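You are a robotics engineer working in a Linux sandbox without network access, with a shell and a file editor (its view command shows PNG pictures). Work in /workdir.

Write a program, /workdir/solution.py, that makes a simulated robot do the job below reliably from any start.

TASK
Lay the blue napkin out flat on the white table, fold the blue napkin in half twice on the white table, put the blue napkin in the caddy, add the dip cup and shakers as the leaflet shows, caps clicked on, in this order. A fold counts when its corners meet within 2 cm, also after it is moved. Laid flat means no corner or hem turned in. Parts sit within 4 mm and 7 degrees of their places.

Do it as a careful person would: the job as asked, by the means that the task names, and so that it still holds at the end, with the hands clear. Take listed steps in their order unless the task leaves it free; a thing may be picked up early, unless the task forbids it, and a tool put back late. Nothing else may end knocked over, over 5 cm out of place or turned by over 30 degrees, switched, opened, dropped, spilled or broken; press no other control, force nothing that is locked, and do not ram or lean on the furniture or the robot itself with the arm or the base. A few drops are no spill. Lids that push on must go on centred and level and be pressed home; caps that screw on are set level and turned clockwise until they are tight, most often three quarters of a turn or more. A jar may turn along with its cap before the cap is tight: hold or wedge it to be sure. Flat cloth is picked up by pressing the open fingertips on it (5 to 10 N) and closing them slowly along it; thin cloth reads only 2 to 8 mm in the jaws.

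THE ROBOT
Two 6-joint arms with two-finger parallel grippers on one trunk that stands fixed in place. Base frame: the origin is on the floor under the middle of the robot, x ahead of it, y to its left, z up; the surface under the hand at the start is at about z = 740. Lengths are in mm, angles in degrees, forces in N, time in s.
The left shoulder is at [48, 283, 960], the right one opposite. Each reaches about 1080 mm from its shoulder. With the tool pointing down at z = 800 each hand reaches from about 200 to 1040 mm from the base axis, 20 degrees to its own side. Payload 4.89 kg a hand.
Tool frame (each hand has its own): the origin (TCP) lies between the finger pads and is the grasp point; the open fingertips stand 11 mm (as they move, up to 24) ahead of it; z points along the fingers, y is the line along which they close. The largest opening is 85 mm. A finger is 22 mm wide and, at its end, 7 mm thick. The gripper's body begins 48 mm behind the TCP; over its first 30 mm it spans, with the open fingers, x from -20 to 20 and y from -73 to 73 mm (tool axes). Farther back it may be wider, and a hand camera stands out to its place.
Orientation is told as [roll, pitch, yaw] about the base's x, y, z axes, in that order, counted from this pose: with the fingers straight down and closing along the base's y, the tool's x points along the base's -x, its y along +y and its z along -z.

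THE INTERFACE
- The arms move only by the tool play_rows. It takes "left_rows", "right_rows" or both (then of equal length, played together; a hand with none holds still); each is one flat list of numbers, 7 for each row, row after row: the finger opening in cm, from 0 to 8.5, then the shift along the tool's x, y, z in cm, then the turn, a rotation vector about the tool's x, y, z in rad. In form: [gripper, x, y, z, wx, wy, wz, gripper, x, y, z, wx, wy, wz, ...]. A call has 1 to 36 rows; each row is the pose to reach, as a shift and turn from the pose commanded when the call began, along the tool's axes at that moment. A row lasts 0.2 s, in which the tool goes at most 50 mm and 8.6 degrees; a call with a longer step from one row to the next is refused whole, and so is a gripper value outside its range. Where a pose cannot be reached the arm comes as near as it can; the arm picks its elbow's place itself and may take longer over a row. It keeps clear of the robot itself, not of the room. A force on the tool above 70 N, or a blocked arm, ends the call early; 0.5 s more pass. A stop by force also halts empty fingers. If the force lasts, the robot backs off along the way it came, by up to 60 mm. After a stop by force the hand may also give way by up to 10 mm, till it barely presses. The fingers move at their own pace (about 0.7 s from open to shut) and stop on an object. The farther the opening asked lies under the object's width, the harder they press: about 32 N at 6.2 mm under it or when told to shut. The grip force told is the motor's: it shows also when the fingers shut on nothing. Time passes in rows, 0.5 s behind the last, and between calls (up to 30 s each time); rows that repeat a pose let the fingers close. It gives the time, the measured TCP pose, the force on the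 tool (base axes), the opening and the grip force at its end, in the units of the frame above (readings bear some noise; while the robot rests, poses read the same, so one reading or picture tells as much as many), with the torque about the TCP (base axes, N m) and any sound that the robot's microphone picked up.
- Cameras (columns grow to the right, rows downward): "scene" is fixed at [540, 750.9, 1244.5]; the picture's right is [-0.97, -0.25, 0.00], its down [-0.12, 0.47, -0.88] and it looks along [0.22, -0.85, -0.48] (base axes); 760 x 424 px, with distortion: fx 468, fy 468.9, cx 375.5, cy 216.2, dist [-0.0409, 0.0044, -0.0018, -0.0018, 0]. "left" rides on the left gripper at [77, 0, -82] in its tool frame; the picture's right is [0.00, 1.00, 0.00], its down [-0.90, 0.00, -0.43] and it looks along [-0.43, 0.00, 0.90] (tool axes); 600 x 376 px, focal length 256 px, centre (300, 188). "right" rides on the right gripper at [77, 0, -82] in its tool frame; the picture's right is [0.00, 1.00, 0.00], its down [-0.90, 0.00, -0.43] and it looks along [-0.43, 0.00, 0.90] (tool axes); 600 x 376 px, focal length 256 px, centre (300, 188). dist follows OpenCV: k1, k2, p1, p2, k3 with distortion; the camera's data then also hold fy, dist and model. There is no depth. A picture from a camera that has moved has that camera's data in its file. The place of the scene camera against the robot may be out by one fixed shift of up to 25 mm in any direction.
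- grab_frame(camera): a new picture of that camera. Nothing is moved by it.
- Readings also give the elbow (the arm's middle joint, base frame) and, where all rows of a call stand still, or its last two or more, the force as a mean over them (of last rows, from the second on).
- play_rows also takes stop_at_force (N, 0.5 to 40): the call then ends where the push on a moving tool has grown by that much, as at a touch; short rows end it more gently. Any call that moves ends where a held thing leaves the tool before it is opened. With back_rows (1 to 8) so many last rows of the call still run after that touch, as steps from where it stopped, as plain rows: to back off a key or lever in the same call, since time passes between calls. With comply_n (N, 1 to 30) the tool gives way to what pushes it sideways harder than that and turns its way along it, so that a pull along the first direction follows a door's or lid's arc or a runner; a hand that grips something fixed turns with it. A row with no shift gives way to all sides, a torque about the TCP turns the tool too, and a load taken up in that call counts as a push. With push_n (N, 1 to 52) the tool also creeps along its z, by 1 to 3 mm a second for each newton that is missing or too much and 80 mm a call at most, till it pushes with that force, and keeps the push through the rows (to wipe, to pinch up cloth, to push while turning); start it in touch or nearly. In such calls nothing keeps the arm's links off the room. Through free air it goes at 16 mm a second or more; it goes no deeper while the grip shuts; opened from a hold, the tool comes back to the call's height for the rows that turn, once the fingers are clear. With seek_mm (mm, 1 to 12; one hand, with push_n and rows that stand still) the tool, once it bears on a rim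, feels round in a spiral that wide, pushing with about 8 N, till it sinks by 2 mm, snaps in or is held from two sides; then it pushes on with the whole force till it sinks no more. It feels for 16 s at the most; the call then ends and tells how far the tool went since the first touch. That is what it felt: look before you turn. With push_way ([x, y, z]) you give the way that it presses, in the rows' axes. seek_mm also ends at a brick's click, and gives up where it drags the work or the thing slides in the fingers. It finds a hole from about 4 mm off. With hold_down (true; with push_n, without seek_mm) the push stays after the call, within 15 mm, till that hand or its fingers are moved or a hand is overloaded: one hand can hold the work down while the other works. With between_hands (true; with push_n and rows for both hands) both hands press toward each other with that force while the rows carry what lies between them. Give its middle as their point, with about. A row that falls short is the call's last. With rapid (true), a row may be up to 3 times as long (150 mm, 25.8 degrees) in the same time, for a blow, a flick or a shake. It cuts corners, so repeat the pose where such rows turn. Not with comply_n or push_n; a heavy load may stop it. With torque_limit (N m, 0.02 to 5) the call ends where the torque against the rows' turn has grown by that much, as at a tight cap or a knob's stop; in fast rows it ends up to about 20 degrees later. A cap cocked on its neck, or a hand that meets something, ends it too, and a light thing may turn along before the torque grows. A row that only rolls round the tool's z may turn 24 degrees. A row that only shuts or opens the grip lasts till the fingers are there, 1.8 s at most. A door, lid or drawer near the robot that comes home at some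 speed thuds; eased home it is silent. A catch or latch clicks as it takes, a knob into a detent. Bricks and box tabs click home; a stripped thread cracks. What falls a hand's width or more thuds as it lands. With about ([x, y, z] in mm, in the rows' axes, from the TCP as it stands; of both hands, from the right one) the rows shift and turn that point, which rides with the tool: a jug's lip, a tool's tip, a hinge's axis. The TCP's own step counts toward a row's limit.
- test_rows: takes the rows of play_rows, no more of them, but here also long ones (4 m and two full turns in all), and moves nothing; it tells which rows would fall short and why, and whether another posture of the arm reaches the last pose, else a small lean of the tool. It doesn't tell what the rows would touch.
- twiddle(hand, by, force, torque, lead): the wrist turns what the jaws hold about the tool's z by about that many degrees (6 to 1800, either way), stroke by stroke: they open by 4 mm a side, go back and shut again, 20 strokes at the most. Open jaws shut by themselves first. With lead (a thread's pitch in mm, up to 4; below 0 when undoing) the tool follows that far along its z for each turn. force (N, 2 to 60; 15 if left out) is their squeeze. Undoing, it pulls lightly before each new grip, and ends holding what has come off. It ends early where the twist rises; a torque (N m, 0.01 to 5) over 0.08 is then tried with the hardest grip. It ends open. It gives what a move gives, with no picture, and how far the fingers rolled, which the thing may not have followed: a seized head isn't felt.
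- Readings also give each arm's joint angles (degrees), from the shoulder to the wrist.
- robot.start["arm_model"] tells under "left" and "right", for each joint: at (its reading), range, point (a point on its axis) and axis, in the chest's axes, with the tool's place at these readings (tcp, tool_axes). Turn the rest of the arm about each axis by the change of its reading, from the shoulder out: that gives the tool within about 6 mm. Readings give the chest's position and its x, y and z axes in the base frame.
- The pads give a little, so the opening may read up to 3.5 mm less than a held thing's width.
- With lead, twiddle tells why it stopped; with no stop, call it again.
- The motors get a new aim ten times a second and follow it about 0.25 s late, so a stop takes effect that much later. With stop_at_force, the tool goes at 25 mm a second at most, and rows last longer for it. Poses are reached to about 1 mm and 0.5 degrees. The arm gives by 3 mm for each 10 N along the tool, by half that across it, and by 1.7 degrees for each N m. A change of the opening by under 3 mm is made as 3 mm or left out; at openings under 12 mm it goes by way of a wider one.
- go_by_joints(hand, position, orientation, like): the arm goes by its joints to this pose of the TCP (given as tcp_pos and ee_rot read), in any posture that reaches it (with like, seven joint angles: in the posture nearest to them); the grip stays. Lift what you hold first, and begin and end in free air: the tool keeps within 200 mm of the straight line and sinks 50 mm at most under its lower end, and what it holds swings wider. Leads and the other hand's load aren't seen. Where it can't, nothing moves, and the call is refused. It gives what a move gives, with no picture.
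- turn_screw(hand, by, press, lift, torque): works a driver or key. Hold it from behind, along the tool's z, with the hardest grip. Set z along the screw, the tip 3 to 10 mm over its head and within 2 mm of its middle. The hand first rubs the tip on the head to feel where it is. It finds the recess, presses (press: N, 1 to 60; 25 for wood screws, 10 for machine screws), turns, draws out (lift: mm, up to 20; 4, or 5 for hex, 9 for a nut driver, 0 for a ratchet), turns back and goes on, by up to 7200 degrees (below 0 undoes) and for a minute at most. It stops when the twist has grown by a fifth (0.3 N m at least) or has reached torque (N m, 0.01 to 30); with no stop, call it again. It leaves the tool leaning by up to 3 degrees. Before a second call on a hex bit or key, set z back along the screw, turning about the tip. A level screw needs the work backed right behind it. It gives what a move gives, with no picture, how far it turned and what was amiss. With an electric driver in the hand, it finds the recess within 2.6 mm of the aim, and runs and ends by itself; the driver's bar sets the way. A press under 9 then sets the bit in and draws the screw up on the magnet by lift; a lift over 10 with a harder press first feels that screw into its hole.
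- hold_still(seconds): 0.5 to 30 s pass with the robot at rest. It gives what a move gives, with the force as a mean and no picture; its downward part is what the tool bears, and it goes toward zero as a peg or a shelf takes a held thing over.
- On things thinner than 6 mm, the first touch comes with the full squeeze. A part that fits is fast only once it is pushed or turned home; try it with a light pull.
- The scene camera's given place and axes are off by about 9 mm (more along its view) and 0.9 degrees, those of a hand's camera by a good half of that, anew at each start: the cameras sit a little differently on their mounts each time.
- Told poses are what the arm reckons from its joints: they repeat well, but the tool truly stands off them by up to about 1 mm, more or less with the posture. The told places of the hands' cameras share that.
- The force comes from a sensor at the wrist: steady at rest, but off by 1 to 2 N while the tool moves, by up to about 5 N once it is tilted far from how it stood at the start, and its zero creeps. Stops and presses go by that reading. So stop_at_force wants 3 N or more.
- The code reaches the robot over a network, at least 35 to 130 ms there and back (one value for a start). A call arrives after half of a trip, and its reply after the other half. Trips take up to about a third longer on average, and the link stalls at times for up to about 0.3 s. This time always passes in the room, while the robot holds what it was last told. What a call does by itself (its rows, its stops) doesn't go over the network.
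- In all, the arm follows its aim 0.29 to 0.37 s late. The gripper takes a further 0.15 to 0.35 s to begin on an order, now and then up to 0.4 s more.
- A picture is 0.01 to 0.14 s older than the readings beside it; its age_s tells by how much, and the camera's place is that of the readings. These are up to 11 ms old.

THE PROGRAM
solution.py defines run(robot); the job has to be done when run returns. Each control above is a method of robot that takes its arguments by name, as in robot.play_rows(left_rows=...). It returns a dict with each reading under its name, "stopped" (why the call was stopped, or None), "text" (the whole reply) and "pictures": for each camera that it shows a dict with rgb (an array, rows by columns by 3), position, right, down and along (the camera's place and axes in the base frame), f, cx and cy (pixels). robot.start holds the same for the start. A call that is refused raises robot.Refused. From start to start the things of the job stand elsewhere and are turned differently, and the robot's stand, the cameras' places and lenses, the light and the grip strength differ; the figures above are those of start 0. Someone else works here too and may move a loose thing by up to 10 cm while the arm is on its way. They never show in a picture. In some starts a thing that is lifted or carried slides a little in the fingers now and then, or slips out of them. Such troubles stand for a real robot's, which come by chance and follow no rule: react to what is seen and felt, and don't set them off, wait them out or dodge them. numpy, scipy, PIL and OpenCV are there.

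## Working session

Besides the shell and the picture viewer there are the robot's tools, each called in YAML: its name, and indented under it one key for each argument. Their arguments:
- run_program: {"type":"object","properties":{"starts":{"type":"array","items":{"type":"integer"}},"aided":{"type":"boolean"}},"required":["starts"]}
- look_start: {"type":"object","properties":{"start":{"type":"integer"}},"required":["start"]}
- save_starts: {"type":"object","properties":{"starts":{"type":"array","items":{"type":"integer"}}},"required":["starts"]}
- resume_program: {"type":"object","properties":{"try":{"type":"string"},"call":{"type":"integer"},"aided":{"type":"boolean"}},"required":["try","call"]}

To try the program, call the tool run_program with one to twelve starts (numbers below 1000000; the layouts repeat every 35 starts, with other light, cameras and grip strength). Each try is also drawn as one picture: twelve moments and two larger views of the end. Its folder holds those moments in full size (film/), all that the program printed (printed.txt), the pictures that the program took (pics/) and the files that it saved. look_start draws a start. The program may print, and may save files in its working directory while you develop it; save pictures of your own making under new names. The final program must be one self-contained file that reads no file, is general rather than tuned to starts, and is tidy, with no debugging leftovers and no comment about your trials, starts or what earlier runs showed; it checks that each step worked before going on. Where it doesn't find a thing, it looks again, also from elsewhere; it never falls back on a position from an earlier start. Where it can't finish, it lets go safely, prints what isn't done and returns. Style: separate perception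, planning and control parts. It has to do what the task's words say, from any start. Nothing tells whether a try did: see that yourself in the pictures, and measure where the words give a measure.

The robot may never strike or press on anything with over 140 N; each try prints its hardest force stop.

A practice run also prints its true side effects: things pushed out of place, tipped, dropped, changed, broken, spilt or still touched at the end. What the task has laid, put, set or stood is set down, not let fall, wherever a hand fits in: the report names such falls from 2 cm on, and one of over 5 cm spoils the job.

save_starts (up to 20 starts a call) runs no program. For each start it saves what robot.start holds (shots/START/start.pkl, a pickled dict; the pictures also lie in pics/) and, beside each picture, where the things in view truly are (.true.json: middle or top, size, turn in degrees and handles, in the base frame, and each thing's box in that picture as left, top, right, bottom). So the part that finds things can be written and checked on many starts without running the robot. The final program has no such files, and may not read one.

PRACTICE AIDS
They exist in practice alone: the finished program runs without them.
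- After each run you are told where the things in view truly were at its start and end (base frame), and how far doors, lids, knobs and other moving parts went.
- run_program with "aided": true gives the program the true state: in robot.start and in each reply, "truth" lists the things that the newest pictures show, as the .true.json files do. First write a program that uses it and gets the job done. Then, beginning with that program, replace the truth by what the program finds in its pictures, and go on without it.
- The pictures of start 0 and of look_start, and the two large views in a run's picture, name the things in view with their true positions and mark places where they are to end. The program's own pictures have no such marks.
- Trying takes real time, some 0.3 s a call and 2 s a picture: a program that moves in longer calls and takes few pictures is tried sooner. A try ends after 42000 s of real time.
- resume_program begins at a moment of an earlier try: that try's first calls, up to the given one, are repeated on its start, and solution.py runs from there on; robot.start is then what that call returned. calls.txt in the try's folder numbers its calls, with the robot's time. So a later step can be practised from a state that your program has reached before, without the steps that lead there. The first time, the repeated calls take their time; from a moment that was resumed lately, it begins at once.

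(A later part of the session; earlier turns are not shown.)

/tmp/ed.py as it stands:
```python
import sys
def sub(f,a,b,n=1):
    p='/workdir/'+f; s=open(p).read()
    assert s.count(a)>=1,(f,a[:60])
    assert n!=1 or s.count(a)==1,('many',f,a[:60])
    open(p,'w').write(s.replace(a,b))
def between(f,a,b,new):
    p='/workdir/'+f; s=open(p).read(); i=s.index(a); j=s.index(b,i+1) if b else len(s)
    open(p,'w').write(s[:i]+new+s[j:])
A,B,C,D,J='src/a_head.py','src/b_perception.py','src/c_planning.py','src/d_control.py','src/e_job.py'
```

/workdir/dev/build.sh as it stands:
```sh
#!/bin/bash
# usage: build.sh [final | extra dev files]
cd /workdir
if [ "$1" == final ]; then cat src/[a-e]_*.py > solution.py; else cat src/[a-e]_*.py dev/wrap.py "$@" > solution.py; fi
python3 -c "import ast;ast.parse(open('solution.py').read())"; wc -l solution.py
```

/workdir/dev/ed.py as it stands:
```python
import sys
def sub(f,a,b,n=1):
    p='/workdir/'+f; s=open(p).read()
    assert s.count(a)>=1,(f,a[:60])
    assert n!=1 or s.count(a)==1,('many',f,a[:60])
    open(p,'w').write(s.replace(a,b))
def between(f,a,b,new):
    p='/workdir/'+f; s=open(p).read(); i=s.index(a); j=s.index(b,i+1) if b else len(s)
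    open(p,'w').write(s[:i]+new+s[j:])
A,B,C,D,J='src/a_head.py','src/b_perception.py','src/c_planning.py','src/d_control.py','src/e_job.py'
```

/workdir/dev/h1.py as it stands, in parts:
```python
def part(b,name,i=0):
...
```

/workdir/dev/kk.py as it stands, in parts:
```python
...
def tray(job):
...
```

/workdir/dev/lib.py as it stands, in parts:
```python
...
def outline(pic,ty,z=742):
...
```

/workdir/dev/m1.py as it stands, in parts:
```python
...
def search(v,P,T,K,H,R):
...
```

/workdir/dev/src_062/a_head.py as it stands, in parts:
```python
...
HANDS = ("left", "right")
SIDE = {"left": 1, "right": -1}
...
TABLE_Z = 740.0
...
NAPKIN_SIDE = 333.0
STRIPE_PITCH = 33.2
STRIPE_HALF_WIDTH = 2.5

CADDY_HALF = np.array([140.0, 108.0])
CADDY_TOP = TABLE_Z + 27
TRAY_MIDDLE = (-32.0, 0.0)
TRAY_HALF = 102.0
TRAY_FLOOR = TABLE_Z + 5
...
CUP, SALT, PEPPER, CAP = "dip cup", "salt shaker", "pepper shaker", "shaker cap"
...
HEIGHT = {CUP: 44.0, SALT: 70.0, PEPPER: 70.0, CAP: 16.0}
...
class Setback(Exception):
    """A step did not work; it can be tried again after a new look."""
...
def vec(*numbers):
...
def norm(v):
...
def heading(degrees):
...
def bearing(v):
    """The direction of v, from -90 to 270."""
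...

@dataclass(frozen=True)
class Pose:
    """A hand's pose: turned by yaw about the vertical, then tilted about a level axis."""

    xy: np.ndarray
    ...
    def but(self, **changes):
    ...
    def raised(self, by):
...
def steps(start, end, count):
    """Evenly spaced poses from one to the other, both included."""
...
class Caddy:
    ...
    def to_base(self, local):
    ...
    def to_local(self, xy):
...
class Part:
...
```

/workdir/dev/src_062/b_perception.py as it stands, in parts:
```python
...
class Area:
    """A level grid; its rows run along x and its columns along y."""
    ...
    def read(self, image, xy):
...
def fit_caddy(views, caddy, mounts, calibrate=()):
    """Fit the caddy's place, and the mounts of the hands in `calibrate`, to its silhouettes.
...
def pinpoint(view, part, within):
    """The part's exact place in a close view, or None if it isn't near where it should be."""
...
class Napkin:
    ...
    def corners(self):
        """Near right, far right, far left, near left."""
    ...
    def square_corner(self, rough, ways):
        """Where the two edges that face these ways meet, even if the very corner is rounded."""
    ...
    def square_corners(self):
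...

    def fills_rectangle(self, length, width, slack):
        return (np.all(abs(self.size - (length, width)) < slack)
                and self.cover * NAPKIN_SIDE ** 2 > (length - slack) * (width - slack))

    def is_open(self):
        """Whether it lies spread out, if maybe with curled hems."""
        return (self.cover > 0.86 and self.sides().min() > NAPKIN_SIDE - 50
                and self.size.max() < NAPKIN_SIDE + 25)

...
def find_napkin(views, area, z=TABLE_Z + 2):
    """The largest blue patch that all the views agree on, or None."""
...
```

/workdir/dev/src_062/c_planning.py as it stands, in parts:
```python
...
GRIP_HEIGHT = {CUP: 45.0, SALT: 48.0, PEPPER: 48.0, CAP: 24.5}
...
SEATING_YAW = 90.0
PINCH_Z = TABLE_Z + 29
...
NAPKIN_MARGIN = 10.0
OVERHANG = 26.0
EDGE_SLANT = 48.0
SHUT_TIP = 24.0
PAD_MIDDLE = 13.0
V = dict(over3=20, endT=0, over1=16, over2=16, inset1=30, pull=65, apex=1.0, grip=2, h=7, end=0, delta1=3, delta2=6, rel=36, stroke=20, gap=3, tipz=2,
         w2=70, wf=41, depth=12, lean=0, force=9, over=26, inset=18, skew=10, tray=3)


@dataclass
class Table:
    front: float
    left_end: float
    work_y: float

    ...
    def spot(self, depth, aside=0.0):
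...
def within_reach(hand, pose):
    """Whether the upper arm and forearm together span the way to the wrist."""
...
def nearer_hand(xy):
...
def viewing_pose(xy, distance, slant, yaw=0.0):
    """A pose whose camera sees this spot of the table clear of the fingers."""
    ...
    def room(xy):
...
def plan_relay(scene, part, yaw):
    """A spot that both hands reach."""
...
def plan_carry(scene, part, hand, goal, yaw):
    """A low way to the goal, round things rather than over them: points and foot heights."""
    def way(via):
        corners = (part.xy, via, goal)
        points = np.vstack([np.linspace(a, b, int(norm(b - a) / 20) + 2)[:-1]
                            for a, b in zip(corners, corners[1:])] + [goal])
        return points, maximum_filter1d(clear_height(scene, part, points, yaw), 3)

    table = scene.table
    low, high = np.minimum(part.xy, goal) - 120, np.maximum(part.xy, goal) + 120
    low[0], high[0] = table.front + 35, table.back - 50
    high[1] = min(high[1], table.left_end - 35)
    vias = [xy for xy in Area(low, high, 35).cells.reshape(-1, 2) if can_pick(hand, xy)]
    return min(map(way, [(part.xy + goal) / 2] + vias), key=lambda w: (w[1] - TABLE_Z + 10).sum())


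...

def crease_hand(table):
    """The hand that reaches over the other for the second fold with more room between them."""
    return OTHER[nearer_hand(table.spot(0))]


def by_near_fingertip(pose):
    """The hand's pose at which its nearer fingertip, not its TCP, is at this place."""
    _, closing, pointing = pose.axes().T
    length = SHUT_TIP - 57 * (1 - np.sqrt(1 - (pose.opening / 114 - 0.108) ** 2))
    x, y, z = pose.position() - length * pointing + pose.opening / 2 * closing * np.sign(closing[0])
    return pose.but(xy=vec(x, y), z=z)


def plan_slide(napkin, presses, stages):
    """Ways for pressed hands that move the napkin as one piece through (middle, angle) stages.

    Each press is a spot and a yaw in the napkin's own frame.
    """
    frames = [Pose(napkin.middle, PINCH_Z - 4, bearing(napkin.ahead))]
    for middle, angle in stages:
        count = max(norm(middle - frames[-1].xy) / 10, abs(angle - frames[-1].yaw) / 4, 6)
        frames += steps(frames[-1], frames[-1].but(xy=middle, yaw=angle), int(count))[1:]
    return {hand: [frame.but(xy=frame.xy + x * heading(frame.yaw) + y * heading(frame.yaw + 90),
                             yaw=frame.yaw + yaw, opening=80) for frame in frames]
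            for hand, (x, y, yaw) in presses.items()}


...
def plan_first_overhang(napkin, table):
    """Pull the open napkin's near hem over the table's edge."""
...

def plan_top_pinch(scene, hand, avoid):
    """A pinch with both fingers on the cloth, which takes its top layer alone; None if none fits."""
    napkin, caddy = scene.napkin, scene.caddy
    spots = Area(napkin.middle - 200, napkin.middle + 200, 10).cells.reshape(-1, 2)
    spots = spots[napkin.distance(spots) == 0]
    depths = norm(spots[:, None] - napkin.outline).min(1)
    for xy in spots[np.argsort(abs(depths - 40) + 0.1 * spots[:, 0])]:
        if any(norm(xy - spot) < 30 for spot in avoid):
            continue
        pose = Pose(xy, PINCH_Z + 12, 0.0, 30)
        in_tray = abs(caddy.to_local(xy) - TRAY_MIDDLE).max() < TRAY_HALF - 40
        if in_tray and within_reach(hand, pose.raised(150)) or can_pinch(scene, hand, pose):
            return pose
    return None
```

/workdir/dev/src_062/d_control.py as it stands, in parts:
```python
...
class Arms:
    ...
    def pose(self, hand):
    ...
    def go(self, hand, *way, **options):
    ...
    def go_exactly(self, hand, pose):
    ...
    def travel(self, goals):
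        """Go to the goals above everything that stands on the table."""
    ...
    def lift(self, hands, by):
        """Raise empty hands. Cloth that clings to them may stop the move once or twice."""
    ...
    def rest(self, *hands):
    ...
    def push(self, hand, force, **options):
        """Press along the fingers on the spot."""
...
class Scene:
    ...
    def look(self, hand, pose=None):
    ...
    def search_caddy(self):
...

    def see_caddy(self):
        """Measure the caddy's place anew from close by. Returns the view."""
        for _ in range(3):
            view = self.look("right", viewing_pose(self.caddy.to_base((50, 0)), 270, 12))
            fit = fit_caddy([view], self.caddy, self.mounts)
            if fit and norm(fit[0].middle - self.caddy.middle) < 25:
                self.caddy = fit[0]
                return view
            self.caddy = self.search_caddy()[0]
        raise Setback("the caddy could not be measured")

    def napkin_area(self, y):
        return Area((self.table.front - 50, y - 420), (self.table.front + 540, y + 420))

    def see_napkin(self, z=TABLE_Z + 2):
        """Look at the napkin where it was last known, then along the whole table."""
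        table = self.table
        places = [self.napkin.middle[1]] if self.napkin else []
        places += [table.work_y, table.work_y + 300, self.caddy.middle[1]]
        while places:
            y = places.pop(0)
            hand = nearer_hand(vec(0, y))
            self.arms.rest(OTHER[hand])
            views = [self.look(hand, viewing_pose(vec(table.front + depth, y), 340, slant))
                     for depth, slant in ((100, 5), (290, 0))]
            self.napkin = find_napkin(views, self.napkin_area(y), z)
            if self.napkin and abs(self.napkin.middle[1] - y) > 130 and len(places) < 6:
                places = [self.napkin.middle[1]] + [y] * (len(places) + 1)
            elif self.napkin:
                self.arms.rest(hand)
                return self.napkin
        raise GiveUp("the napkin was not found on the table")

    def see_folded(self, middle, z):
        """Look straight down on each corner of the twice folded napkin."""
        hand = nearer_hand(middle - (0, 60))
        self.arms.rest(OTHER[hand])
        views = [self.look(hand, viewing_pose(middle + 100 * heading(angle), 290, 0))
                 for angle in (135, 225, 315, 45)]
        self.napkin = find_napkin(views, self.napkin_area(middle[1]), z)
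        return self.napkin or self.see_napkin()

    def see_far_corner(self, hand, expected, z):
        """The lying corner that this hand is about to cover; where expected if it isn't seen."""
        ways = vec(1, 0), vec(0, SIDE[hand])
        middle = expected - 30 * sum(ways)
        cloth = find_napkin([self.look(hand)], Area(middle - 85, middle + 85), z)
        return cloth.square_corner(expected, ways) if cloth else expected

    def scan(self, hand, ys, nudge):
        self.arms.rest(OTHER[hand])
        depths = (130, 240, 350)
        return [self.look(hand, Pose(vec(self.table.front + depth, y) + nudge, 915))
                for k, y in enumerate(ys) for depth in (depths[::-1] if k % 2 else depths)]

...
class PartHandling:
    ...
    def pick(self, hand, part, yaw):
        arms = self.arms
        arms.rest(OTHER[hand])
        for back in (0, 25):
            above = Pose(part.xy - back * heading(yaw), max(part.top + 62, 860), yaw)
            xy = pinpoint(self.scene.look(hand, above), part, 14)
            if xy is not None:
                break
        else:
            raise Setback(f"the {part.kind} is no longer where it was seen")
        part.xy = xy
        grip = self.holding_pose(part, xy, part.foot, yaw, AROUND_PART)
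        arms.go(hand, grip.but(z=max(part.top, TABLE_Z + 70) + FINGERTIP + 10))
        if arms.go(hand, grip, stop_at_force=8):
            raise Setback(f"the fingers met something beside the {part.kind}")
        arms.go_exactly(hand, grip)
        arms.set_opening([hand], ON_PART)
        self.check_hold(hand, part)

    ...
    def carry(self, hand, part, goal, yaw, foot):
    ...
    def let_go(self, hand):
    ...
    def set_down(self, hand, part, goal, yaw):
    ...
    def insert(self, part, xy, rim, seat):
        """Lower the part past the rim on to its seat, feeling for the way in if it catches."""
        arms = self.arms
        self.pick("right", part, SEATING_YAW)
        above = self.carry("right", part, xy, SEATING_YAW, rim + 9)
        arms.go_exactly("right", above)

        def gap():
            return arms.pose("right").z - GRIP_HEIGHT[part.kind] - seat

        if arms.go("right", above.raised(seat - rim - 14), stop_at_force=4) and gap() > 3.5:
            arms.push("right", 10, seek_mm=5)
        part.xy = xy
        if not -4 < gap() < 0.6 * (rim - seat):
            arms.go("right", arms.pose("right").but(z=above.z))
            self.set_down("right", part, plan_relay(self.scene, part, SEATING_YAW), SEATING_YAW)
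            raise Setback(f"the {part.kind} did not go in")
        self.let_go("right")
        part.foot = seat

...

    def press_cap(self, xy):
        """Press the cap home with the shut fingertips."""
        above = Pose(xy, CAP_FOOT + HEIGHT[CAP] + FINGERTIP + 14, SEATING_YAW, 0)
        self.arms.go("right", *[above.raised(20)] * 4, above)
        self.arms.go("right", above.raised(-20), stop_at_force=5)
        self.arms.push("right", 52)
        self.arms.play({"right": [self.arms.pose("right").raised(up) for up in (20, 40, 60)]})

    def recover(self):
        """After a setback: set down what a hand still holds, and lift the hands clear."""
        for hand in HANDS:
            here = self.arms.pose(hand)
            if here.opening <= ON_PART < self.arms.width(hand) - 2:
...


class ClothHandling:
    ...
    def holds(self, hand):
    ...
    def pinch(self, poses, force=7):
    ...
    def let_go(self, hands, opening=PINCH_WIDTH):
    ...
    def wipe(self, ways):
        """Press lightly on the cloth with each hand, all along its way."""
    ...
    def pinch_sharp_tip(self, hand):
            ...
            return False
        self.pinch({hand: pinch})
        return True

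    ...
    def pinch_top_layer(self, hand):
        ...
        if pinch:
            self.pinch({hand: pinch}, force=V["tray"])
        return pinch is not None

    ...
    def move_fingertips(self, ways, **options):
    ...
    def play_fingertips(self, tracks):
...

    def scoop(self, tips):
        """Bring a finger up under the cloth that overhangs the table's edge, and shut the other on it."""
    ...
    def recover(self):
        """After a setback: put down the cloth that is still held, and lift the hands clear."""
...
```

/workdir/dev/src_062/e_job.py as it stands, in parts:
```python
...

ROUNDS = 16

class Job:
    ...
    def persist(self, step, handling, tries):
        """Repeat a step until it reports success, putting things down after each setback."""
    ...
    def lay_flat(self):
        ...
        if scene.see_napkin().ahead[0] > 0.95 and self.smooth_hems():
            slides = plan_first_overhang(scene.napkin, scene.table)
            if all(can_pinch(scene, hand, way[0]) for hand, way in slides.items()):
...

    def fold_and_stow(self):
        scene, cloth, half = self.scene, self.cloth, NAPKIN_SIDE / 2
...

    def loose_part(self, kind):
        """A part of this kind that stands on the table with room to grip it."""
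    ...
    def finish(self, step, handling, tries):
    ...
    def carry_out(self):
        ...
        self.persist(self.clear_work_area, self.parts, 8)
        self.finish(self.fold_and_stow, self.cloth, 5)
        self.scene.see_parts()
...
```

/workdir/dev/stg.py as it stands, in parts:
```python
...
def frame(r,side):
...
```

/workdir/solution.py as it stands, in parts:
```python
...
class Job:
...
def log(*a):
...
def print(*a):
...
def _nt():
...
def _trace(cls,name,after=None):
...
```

```bash
cd /workdir; cat > /tmp/e1.py <<'E'
exec(open('/workdir/dev/ed.py').read())
sub(A,'''STRIPE_HALF_WIDTH = 2.5
''','''STRIPE_HALF_WIDTH = 2.5

# By the number of folds: the footprint's sides, and the height at which its outline lies.
FOLDED_SIDES = ((333.0, 333.0), (167.0, 339.0), (167.0, 167.0))
FOLDED_Z = (TABLE_Z + 2, TABLE_Z + 4, TABLE_Z + 6)
''')
between(B,'    def fills_rectangle','    def is_open','''    def is_folded(self, folds, slack=0.0):
        """Whether it fills the rectangle that so many folds leave when the corners meet."""
        sides = vec(*FOLDED_SIDES[folds])
        return (np.all(abs(np.sort(self.size) - sides) < sides / 30 + slack)
                and self.cover * NAPKIN_SIDE ** 2 > (0.905 if folds else 0.935) * self.size.prod())

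''')
between(C,'OVERHANG = 26.0','\n\n@dataclass\nclass Table','''
SHUT_TIP = 24.0
EDGE_SLANT = 48.0
SCOOP_INSET = 30.0
DRAW_BACK = 65.0
FOUR_LAYERS = 2.55

# By the number of folds made before.
OVERHANG = (16.0, 16.0, 20.0)
OVERSHOOT = (1.0, 0.0)
''')
sub(C,"key=lambda w: (w[1] - TABLE_Z + 10).sum())","key=lambda w: ((w[1] - TABLE_Z) ** 2).sum())")
between(C,'def crease_hand','def by_near_fingertip','')
between(C,'def plan_slide','def plan_top_pinch','''def plan_overhang(napkin, table, overhang):
    """Ways for pressed hands that slide the napkin until it overhangs the table's front.

    A napkin that lies crossways is turned lengthways, the way that leaves the arms more room.
    """
    length, width = napkin.size
    y, angle = np.clip(0, table.work_y - 45, table.work_y + 45), 0
    if width > 1.5 * length:
        presses = {hand: (0, 105 * side, -90 * side) for hand, side in SIDE.items()}
        length, angle = width, 90 * SIDE[nearer_hand(table.spot(0))]
    elif width > 250:
        presses = {hand: (50 - length / 2, 110 * side, 0) for hand, side in SIDE.items()}
    else:
        presses = {nearer_hand(vec(0, y)): (63 - length / 2, 0, 0)}
    start = Pose(napkin.middle, PINCH_Z - 4, bearing(napkin.ahead), 80)
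    end = start.but(xy=vec(table.front + length / 2 - overhang, y), yaw=angle)
    count = int(max(norm(end.xy - start.xy) / 10, abs(end.yaw - start.yaw) / 4, 6))
    return {hand: [frame.but(xy=frame.xy + ahead * heading(frame.yaw) + aside * heading(frame.yaw + 90),
                             yaw=frame.yaw + yaw) for frame in steps(start, end, count)]
            for hand, (ahead, aside, yaw) in presses.items()}


def overhangs_evenly(napkin, table):
    near_right, _, _, near_left = napkin.square_corners()
    overhangs = table.front - vec(near_right[0], near_left[0])
    return overhangs.min() > 5 and overhangs.max() < 36 and abs(napkin.ahead[1]) < 0.06


def plan_scoops(napkin, table):
    """For each hand, the place of the fingertip that comes up under a near corner."""
    near_right, _, _, near_left = napkin.square_corners()
    lean = 6 if napkin.size[1] < 250 else 0
    return {hand: Pose(vec(table.front - 3, corner[1] - SCOOP_INSET * side), TABLE_Z + 2,
                       -90 * side, 0, (-lean * side, -EDGE_SLANT))
            for (hand, side), corner in zip(SIDE.items(), (near_left, near_right))}


@dataclass
class FoldingWay:
    """One hand's part in a fold: its fingertip's stations, and the corner that it is to cover."""

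    rise: list
    apex: Pose
    lookout: Pose
    end: Pose
    corner: np.ndarray

    def shift(self, by):
        self.apex, self.lookout, self.end = (tip.but(xy=tip.xy + by)
                                             for tip in (self.apex, self.lookout, self.end))
        self.corner = self.corner + by


def plan_fold(napkin, scoops, overshoot):
    """The ways that draw the napkin back, lift its near half upright and lay it over."""
    near_right, far_right, far_left, near_left = napkin.square_corners()
    aside = (far_left + far_right - near_left - near_right)[1] / 2
    ways = {}
    for (hand, tip), far in zip(scoops.items(), (far_left, far_right)):
        gripped = NAPKIN_SIDE - (far[0] - tip.xy[0])
        start, corner = tip.xy - (DRAW_BACK, 0), far - (DRAW_BACK, 0)
        goal = vec(corner[0] - gripped + overshoot, tip.xy[1] + aside)
        half = (goal - start)[0] / 2
        arc = ((0, 6, -30), (0.08, 42, -35), (0.25, half / 2, -30), (0.5, half, -10),
               (0.8, 0.4 * half + 7, 0), (1, 7, 0))
        *rise, apex, lookout, end = (
            tip.but(xy=start + share * (goal - start), z=TABLE_Z + up, tilt=(tip.tilt[0], slant))
            for share, up, slant in arc)
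        ways[hand] = FoldingWay(rise, apex, lookout, end, corner)
    return ways


def plan_hem_strokes(tips, folds):
    """Ways on which the near fingertips push over the upright hem, and then its corners."""
    low = 3 + 2 * folds
    stations = ((20, 0, 4), (20, 0, 22), (-12, 22, 22), (-12, 22, low), (22, 24, low))
    return {hand: [tip.but(xy=tip.xy + (ahead, outward * SIDE[hand]), z=tip.z + up)
                   for ahead, outward, up in stations] for hand, tip in tips.items()}


def plan_stowing(caddy, scoops):
    """The fingertips' ways that lift the napkin and draw it over the near wall into the tray.

    A hand leans as far as it must to reach the tray.
    """
    left, right = (scoops[hand].xy for hand in HANDS)
    middle, span = (left + right) / 2, norm(left - right)
    stations = [(middle + (ahead, 0), z, 0, slant) for ahead, z, slant in
                ((15, 800, -EDGE_SLANT), (50, 880, -15), (40, 930, 0))]
    stations += [(caddy.to_base((x, 2)), z, caddy.angle, 0) for x, z in
                 ((-232, 930), (-240, 840), (-160, 797), (-69, 779), (-8, 766), (24, 756))]
    ways = {hand: [] for hand in HANDS}
    for (xy, z, angle, slant), (hand, side) in itertools.product(stations, SIDE.items()):
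        upright = Pose(xy + side * span / 2 * heading(90 + angle), z, angle - 90 * side, 0)
        for lean in range(6, 60, 2):
            tip = upright.but(tilt=(-lean * side, slant - (lean - 6) / 3))
            if within_reach(hand, by_near_fingertip(tip)):
                break
        ways[hand].append(tip)
    return ways


''')
# control
between(D,'    def see_caddy','    def napkin_area','''    def see_caddy(self):
        """Measure the caddy's place anew from close by."""
        self.arms.rest("left")
        for _ in range(3):
            views = [self.look("right", viewing_pose(self.caddy.to_base((ahead, 0)), *how))
                     for ahead, how in ((50, (270, 12)), (20, (290, 8, 70)))]
            fit = fit_caddy(views, self.caddy, self.mounts)
            if fit and norm(fit[0].middle - self.caddy.middle) < 25:
                settled = norm(fit[0].middle - self.caddy.middle) < 6
                self.caddy = fit[0]
                if settled:
                    return
            else:
                self.caddy = self.search_caddy()[0]
        raise Setback("the caddy could not be measured")

''')
sub(D,'''        self.napkin = find_napkin(views, self.napkin_area(middle[1]), z)
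        return self.napkin or self.see_napkin()
''','''        self.arms.rest(hand)
        self.napkin = find_napkin(views, self.napkin_area(middle[1]), z)
        return self.napkin or self.see_napkin()
''')
between(D,'    def see_far_corner','    def scan','''    def see_corner_shift(self, hand, expected, z):
        """How far the lying corner that this hand is about to cover is from where it should be."""
        ways = vec(1, 0), vec(0, SIDE[hand])
        middle = expected - 30 * sum(ways)
        cloth = find_napkin([self.look(hand)], Area(middle - 85, middle + 85), z)
        return cloth.square_corner(expected, ways) - expected if cloth else vec(0, 0)

    def see_drag(self, hand, corner, z):
        """How far the lying layer has been dragged on beyond this corner."""
        middle = corner - vec(30, 30 * SIDE[hand])
        cloth = find_napkin([self.look(hand)], Area(middle - 110, middle + 110), z)
        return np.quantile(cloth.outline[:, 0], 0.985) - corner[0] if cloth else 0.0

''')
sub(D,'''        for back in (0, 25):
            above = Pose(part.xy - back * heading(yaw), max(part.top + 62, 860), yaw)
''','''        for ahead in (77, 40, 0) if part.kind == PEPPER else (40, 0, 77):
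            above = Pose(part.xy + ahead * heading(yaw), max(part.top + 62, 860), yaw)
''')
between(D,'        above = self.carry("right", part, xy, SEATING_YAW, rim + 9)','    def press_cap','''        above = self.carry("right", part, xy, SEATING_YAW, rim + 20)
        arms.go_exactly("right", above)

        def gap():
            return arms.pose("right").z - GRIP_HEIGHT[part.kind] - seat

        arms.go("right", above.raised(seat - rim - 25), stop_at_force=4, step=2)
        if gap() > 3.5:
            arms.push("right", 7)
        if gap() > 0.6 * (rim - seat):
            arms.push("right", 10, seek_mm=5)
        part.xy = xy
        if not -4 < gap() < 6.5:
            arms.go("right", arms.pose("right").but(z=above.z))
            self.set_down("right", part, plan_relay(self.scene, part, SEATING_YAW), SEATING_YAW)
            raise Setback(f"the {part.kind} did not go in")
        self.let_go("right")
        part.foot = seat

    def see_at(self, kind, xy, foot):
        """The exact place of such a part, if it sits at this spot and height."""
        for ahead in (77, 0, 40) if kind == CAP else (40, 77, 0):
            above = Pose(xy + ahead * heading(SEATING_YAW), foot + HEIGHT[kind] + 70, SEATING_YAW)
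            seen = pinpoint(self.scene.look("right", above), Part(kind, xy, foot), 8)
            if seen is not None and norm(seen - xy) < 4:
                return seen
        return None

''')
sub(D,'self.pinch({hand: pinch}, force=V["tray"])','self.pinch({hand: pinch})')
between(D,'    def scoop','    def recover(self):\n        """After a setback: put down the cloth','''    def open_far_fingers(self, tips, opening):
        opened = {hand: tip.but(opening=opening) for hand, tip in tips.items()}
        self.play_fingertips({hand: steps(tip, opened[hand], 6)[1:] for hand, tip in tips.items()})
        return opened

    def scoop(self, tips):
        """Bring a finger up under the overhanging cloth and shut the other on it.

        Returns whether both hands hold cloth; if not, they have withdrawn.
        """
        def wide(*offsets):
            return {hand: [tip.but(xy=tip.xy - (back, 0), z=tip.z + up, opening=76)
                           for back, up in offsets] for hand, tip in tips.items()}

        approach = (40, 60), (40, -10), (38, -42), (12, -42)
        self.arms.travel({hand: by_near_fingertip(way[0]) for hand, way in wide(*approach).items()})
        self.move_fingertips(wide(*approach[1:]))
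        if not self.move_fingertips(wide((0, -42), (0, 0)), stop_at_force=6):
            self.play_fingertips({hand: steps(tip.but(opening=76), tip, 12)[1:]
                                  for hand, tip in tips.items()})
            if all(self.holds(hand) for hand in tips):
                return True
            self.open_far_fingers(tips, 76)
        with suppress(Setback):
            self.move_fingertips(wide(*approach[::-1]), step=15)
        return False

    def turn_page(self, scoops, folds):
        """Lay the held near corners on the far ones.

        If that drags the lower layer along, the upper one is too short, and it is lifted higher.
        """
        scene, z = self.scene, FOLDED_Z[folds]
        ways = plan_fold(scene.napkin, scoops, OVERSHOOT[folds])
        self.move_fingertips({hand: way.rise for hand, way in ways.items()}, step=18)
        for tries_left in (2, 1, 0):
            self.move_fingertips({hand: [way.apex, way.lookout] for hand, way in ways.items()}, step=18)
            shifts = np.array([scene.see_corner_shift(hand, way.corner, z) for hand, way in ways.items()])
            shifts[:, 1] = shifts[:, 1].mean()
            for way, shift in zip(ways.values(), shifts.clip(-20, 20)):
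                way.shift(shift)
            self.move_fingertips({hand: [way.end] for hand, way in ways.items()}, step=12)
            drags = vec(*(scene.see_drag(hand, way.corner, z) for hand, way in ways.items()))
            if drags.mean() < 9 or not tries_left:
                break
            for way, drag in zip(ways.values(), drags.clip(0, 30)):
                way.shift(vec(drag / 2, 0))
                way.apex = way.apex.raised(4 + drag / 2)
        tips = self.open_far_fingers({hand: way.end for hand, way in ways.items()}, 36)
        self.move_fingertips(plan_hem_strokes(tips, folds), step=8)
        self.arms.lift(HANDS, 90)

    def lay_in_tray(self, scoops):
        ways = plan_stowing(self.scene.caddy, scoops)
        self.move_fingertips(ways, step=30)
        if min(self.arms.width(hand) for hand in HANDS) < FOUR_LAYERS:
            raise Setback("a layer has slipped out of the fingers")
        self.open_far_fingers({hand: way[-1] for hand, way in ways.items()}, 24)
        self.arms.lift(HANDS, 90)

''')
sub(J,'ROUNDS = 16','ROUNDS = 30')
sub(J,'slides = plan_first_overhang(scene.napkin, scene.table)','slides = plan_overhang(scene.napkin, scene.table, OVERHANG[0])')
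between(J,'    def fold_and_stow','    def loose_part','''    def take_by_edge(self, folds):
        """Slide the napkin over the table's front and take hold of it. Returns the fingertips."""
        scene = self.scene
        for extra in (0, 3, 6, 9):
            self.cloth.wipe(plan_overhang(scene.napkin, scene.table, OVERHANG[folds] + extra))
            if not scene.see_napkin(FOLDED_Z[folds]).is_folded(folds, slack=4):
                raise Setback("the napkin rumpled as it slid")
            if overhangs_evenly(scene.napkin, scene.table):
                scoops = plan_scoops(scene.napkin, scene.table)
                if self.cloth.scoop(scoops):
                    return scoops
                scene.see_napkin(FOLDED_Z[folds])
        raise Setback("the napkin could not be taken at the table's edge")

    def fold_and_stow(self):
        scene, cloth = self.scene, self.cloth
        self.persist(self.lay_flat, cloth, ROUNDS)
        cloth.turn_page(self.take_by_edge(0), 0)
        if not scene.see_napkin(FOLDED_Z[1]).is_folded(1):
            raise Setback("the first fold's corners do not meet")
        cloth.turn_page(self.take_by_edge(1), 1)
        if not scene.see_folded(scene.see_napkin().middle, FOLDED_Z[2]).is_folded(2):
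            raise Setback("the second fold's corners do not meet")
        scene.see_caddy()
        cloth.lay_in_tray(self.take_by_edge(2))
        napkin = scene.see_folded(scene.caddy.to_base(TRAY_MIDDLE), TRAY_FLOOR + 6)
        if abs(scene.caddy.to_local(napkin.outline) - TRAY_MIDDLE).max() > TRAY_HALF + 2:
            raise Setback("the napkin is not inside the tray")
        if not napkin.is_folded(2, slack=2):
            raise Setback("the folds have come apart")
        scene.napkin = None
        return True

''')
sub(J,'self.finish(self.fold_and_stow, self.cloth, 5)','self.finish(self.fold_and_stow, self.cloth, 8)')
E
python3 /tmp/e1.py; grep -n "V\[" src/*
```

```text
(no output)
```

```bash
cd /workdir; cat > dev/v9.py <<'E'
LIMIT=3600
def _K(): return np.array(_S['truth']['blue napkin'][0]['own_corners']).astype(int).tolist() if _S['truth'].get('blue napkin') else None
_trace(Scene,'see_corner_shift',lambda s,r,h,e,z:(h,e,r,_K()))
_trace(Scene,'see_drag',lambda s,r,h,e,z:(h,e,'DRAG %d'%r,[s.arms.width(h) for h in HANDS],_K()))
_trace(Napkin,'is_folded',lambda s,r,f,slack=0:('CHECK',f,slack,bool(r),'%dx%d'%tuple(s.size.round()),'%.3f'%(s.cover*333**2/s.size.prod()),_nt()))
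_trace(ClothHandling,'scoop',lambda s,r,T:(r,[s.arms.width(h) for h in HANDS],_K()))
_oe=overhangs_evenly
def overhangs_evenly(n,t):
    r=_oe(n,t); log('even',r,(t.front-n.square_corners()[[3,0],0]).round(),round(n.ahead[1]*57,1)); return r
_lf=Job.lay_flat
def _lf2(s):
    r=_lf(s)
    if r: log('STAGE flat',_nt())
    return r
Job.lay_flat=_lf2
_trace(Arms,'push',lambda s,r,h,f,**k:(f,k,'z %.1f'%s.pose(h).z))
E
cat > dev/su.py <<'E'
import sys,glob,re
import numpy as np
for pre in sys.argv[1:]:
  for d in sorted(glob.glob('/workdir/runs/%s*'%pre)):
    o=[]; lays=0
    for l in open(d+'/log.txt'):
        g=re.match(r'\[(\d+) c(\d+) (\d+)s\] (.*)',l)
        if not g:
            if 'Error' in l: o.append(l.strip())
            continue
        c,t,r=g.group(2),g.group(3),g.group(4)
        if r.startswith(('lay_by_hem','shake_out','heap_in')): lays+=1
        if r.startswith('STAGE flat'):
            m=re.search(r'open (\S+)',r); o.append('FLAT(%d)@%s/%ss %s'%(lays,c,t,m.group(1) if m else '')); lays=0
        elif 'DRAG' in r: o.append('d'+re.search(r'DRAG (\S+)',r).group(1))
        elif r.startswith('is_folded'):
            w=r.split(); f,sl,ok=int(w[2]),int(w[3]),w[4]=='True'
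            m=re.search(r'near (\[.*\]) max (\d+)',r); gap=(max(eval(m.group(1))) if f==1 else m.group(2)) if m else '?'
            if sl!=4 or not ok: o.append('%s%s %s %s gap%s |'%({0:'F%d'%f,2:'T',4:'slid%d'%f}[sl],'' if ok else '-BAD@'+c,w[5],w[6][1:4],gap))
        elif r.startswith('even False'): o.append('uneven'+r[10:])
        elif r.startswith('scoop False'): o.append('MISS@'+c)
        elif r.startswith('push') and 'seek' in r: o.append('seek')
        elif r.startswith('>> trying'): o.append('!'+r.split('again: ')[1][:34].strip()+'@'+c+'!')
        elif r.startswith('>> stopped'): o.append('STOP '+r[11:60])
        elif r.startswith('END'): o.append('END%s %ss'%(' late' if 'late' in r else '',t))
    print(d.split('start')[-1],' '.join(o))
E
dev/build.sh dev/v9.py; python3 -m pyflakes solution.py 2>/dev/null | head; python3 -c "exec(open('/workdir/solution.py').read())"; rm -f log.txt
```

```text
2014 solution.py
```

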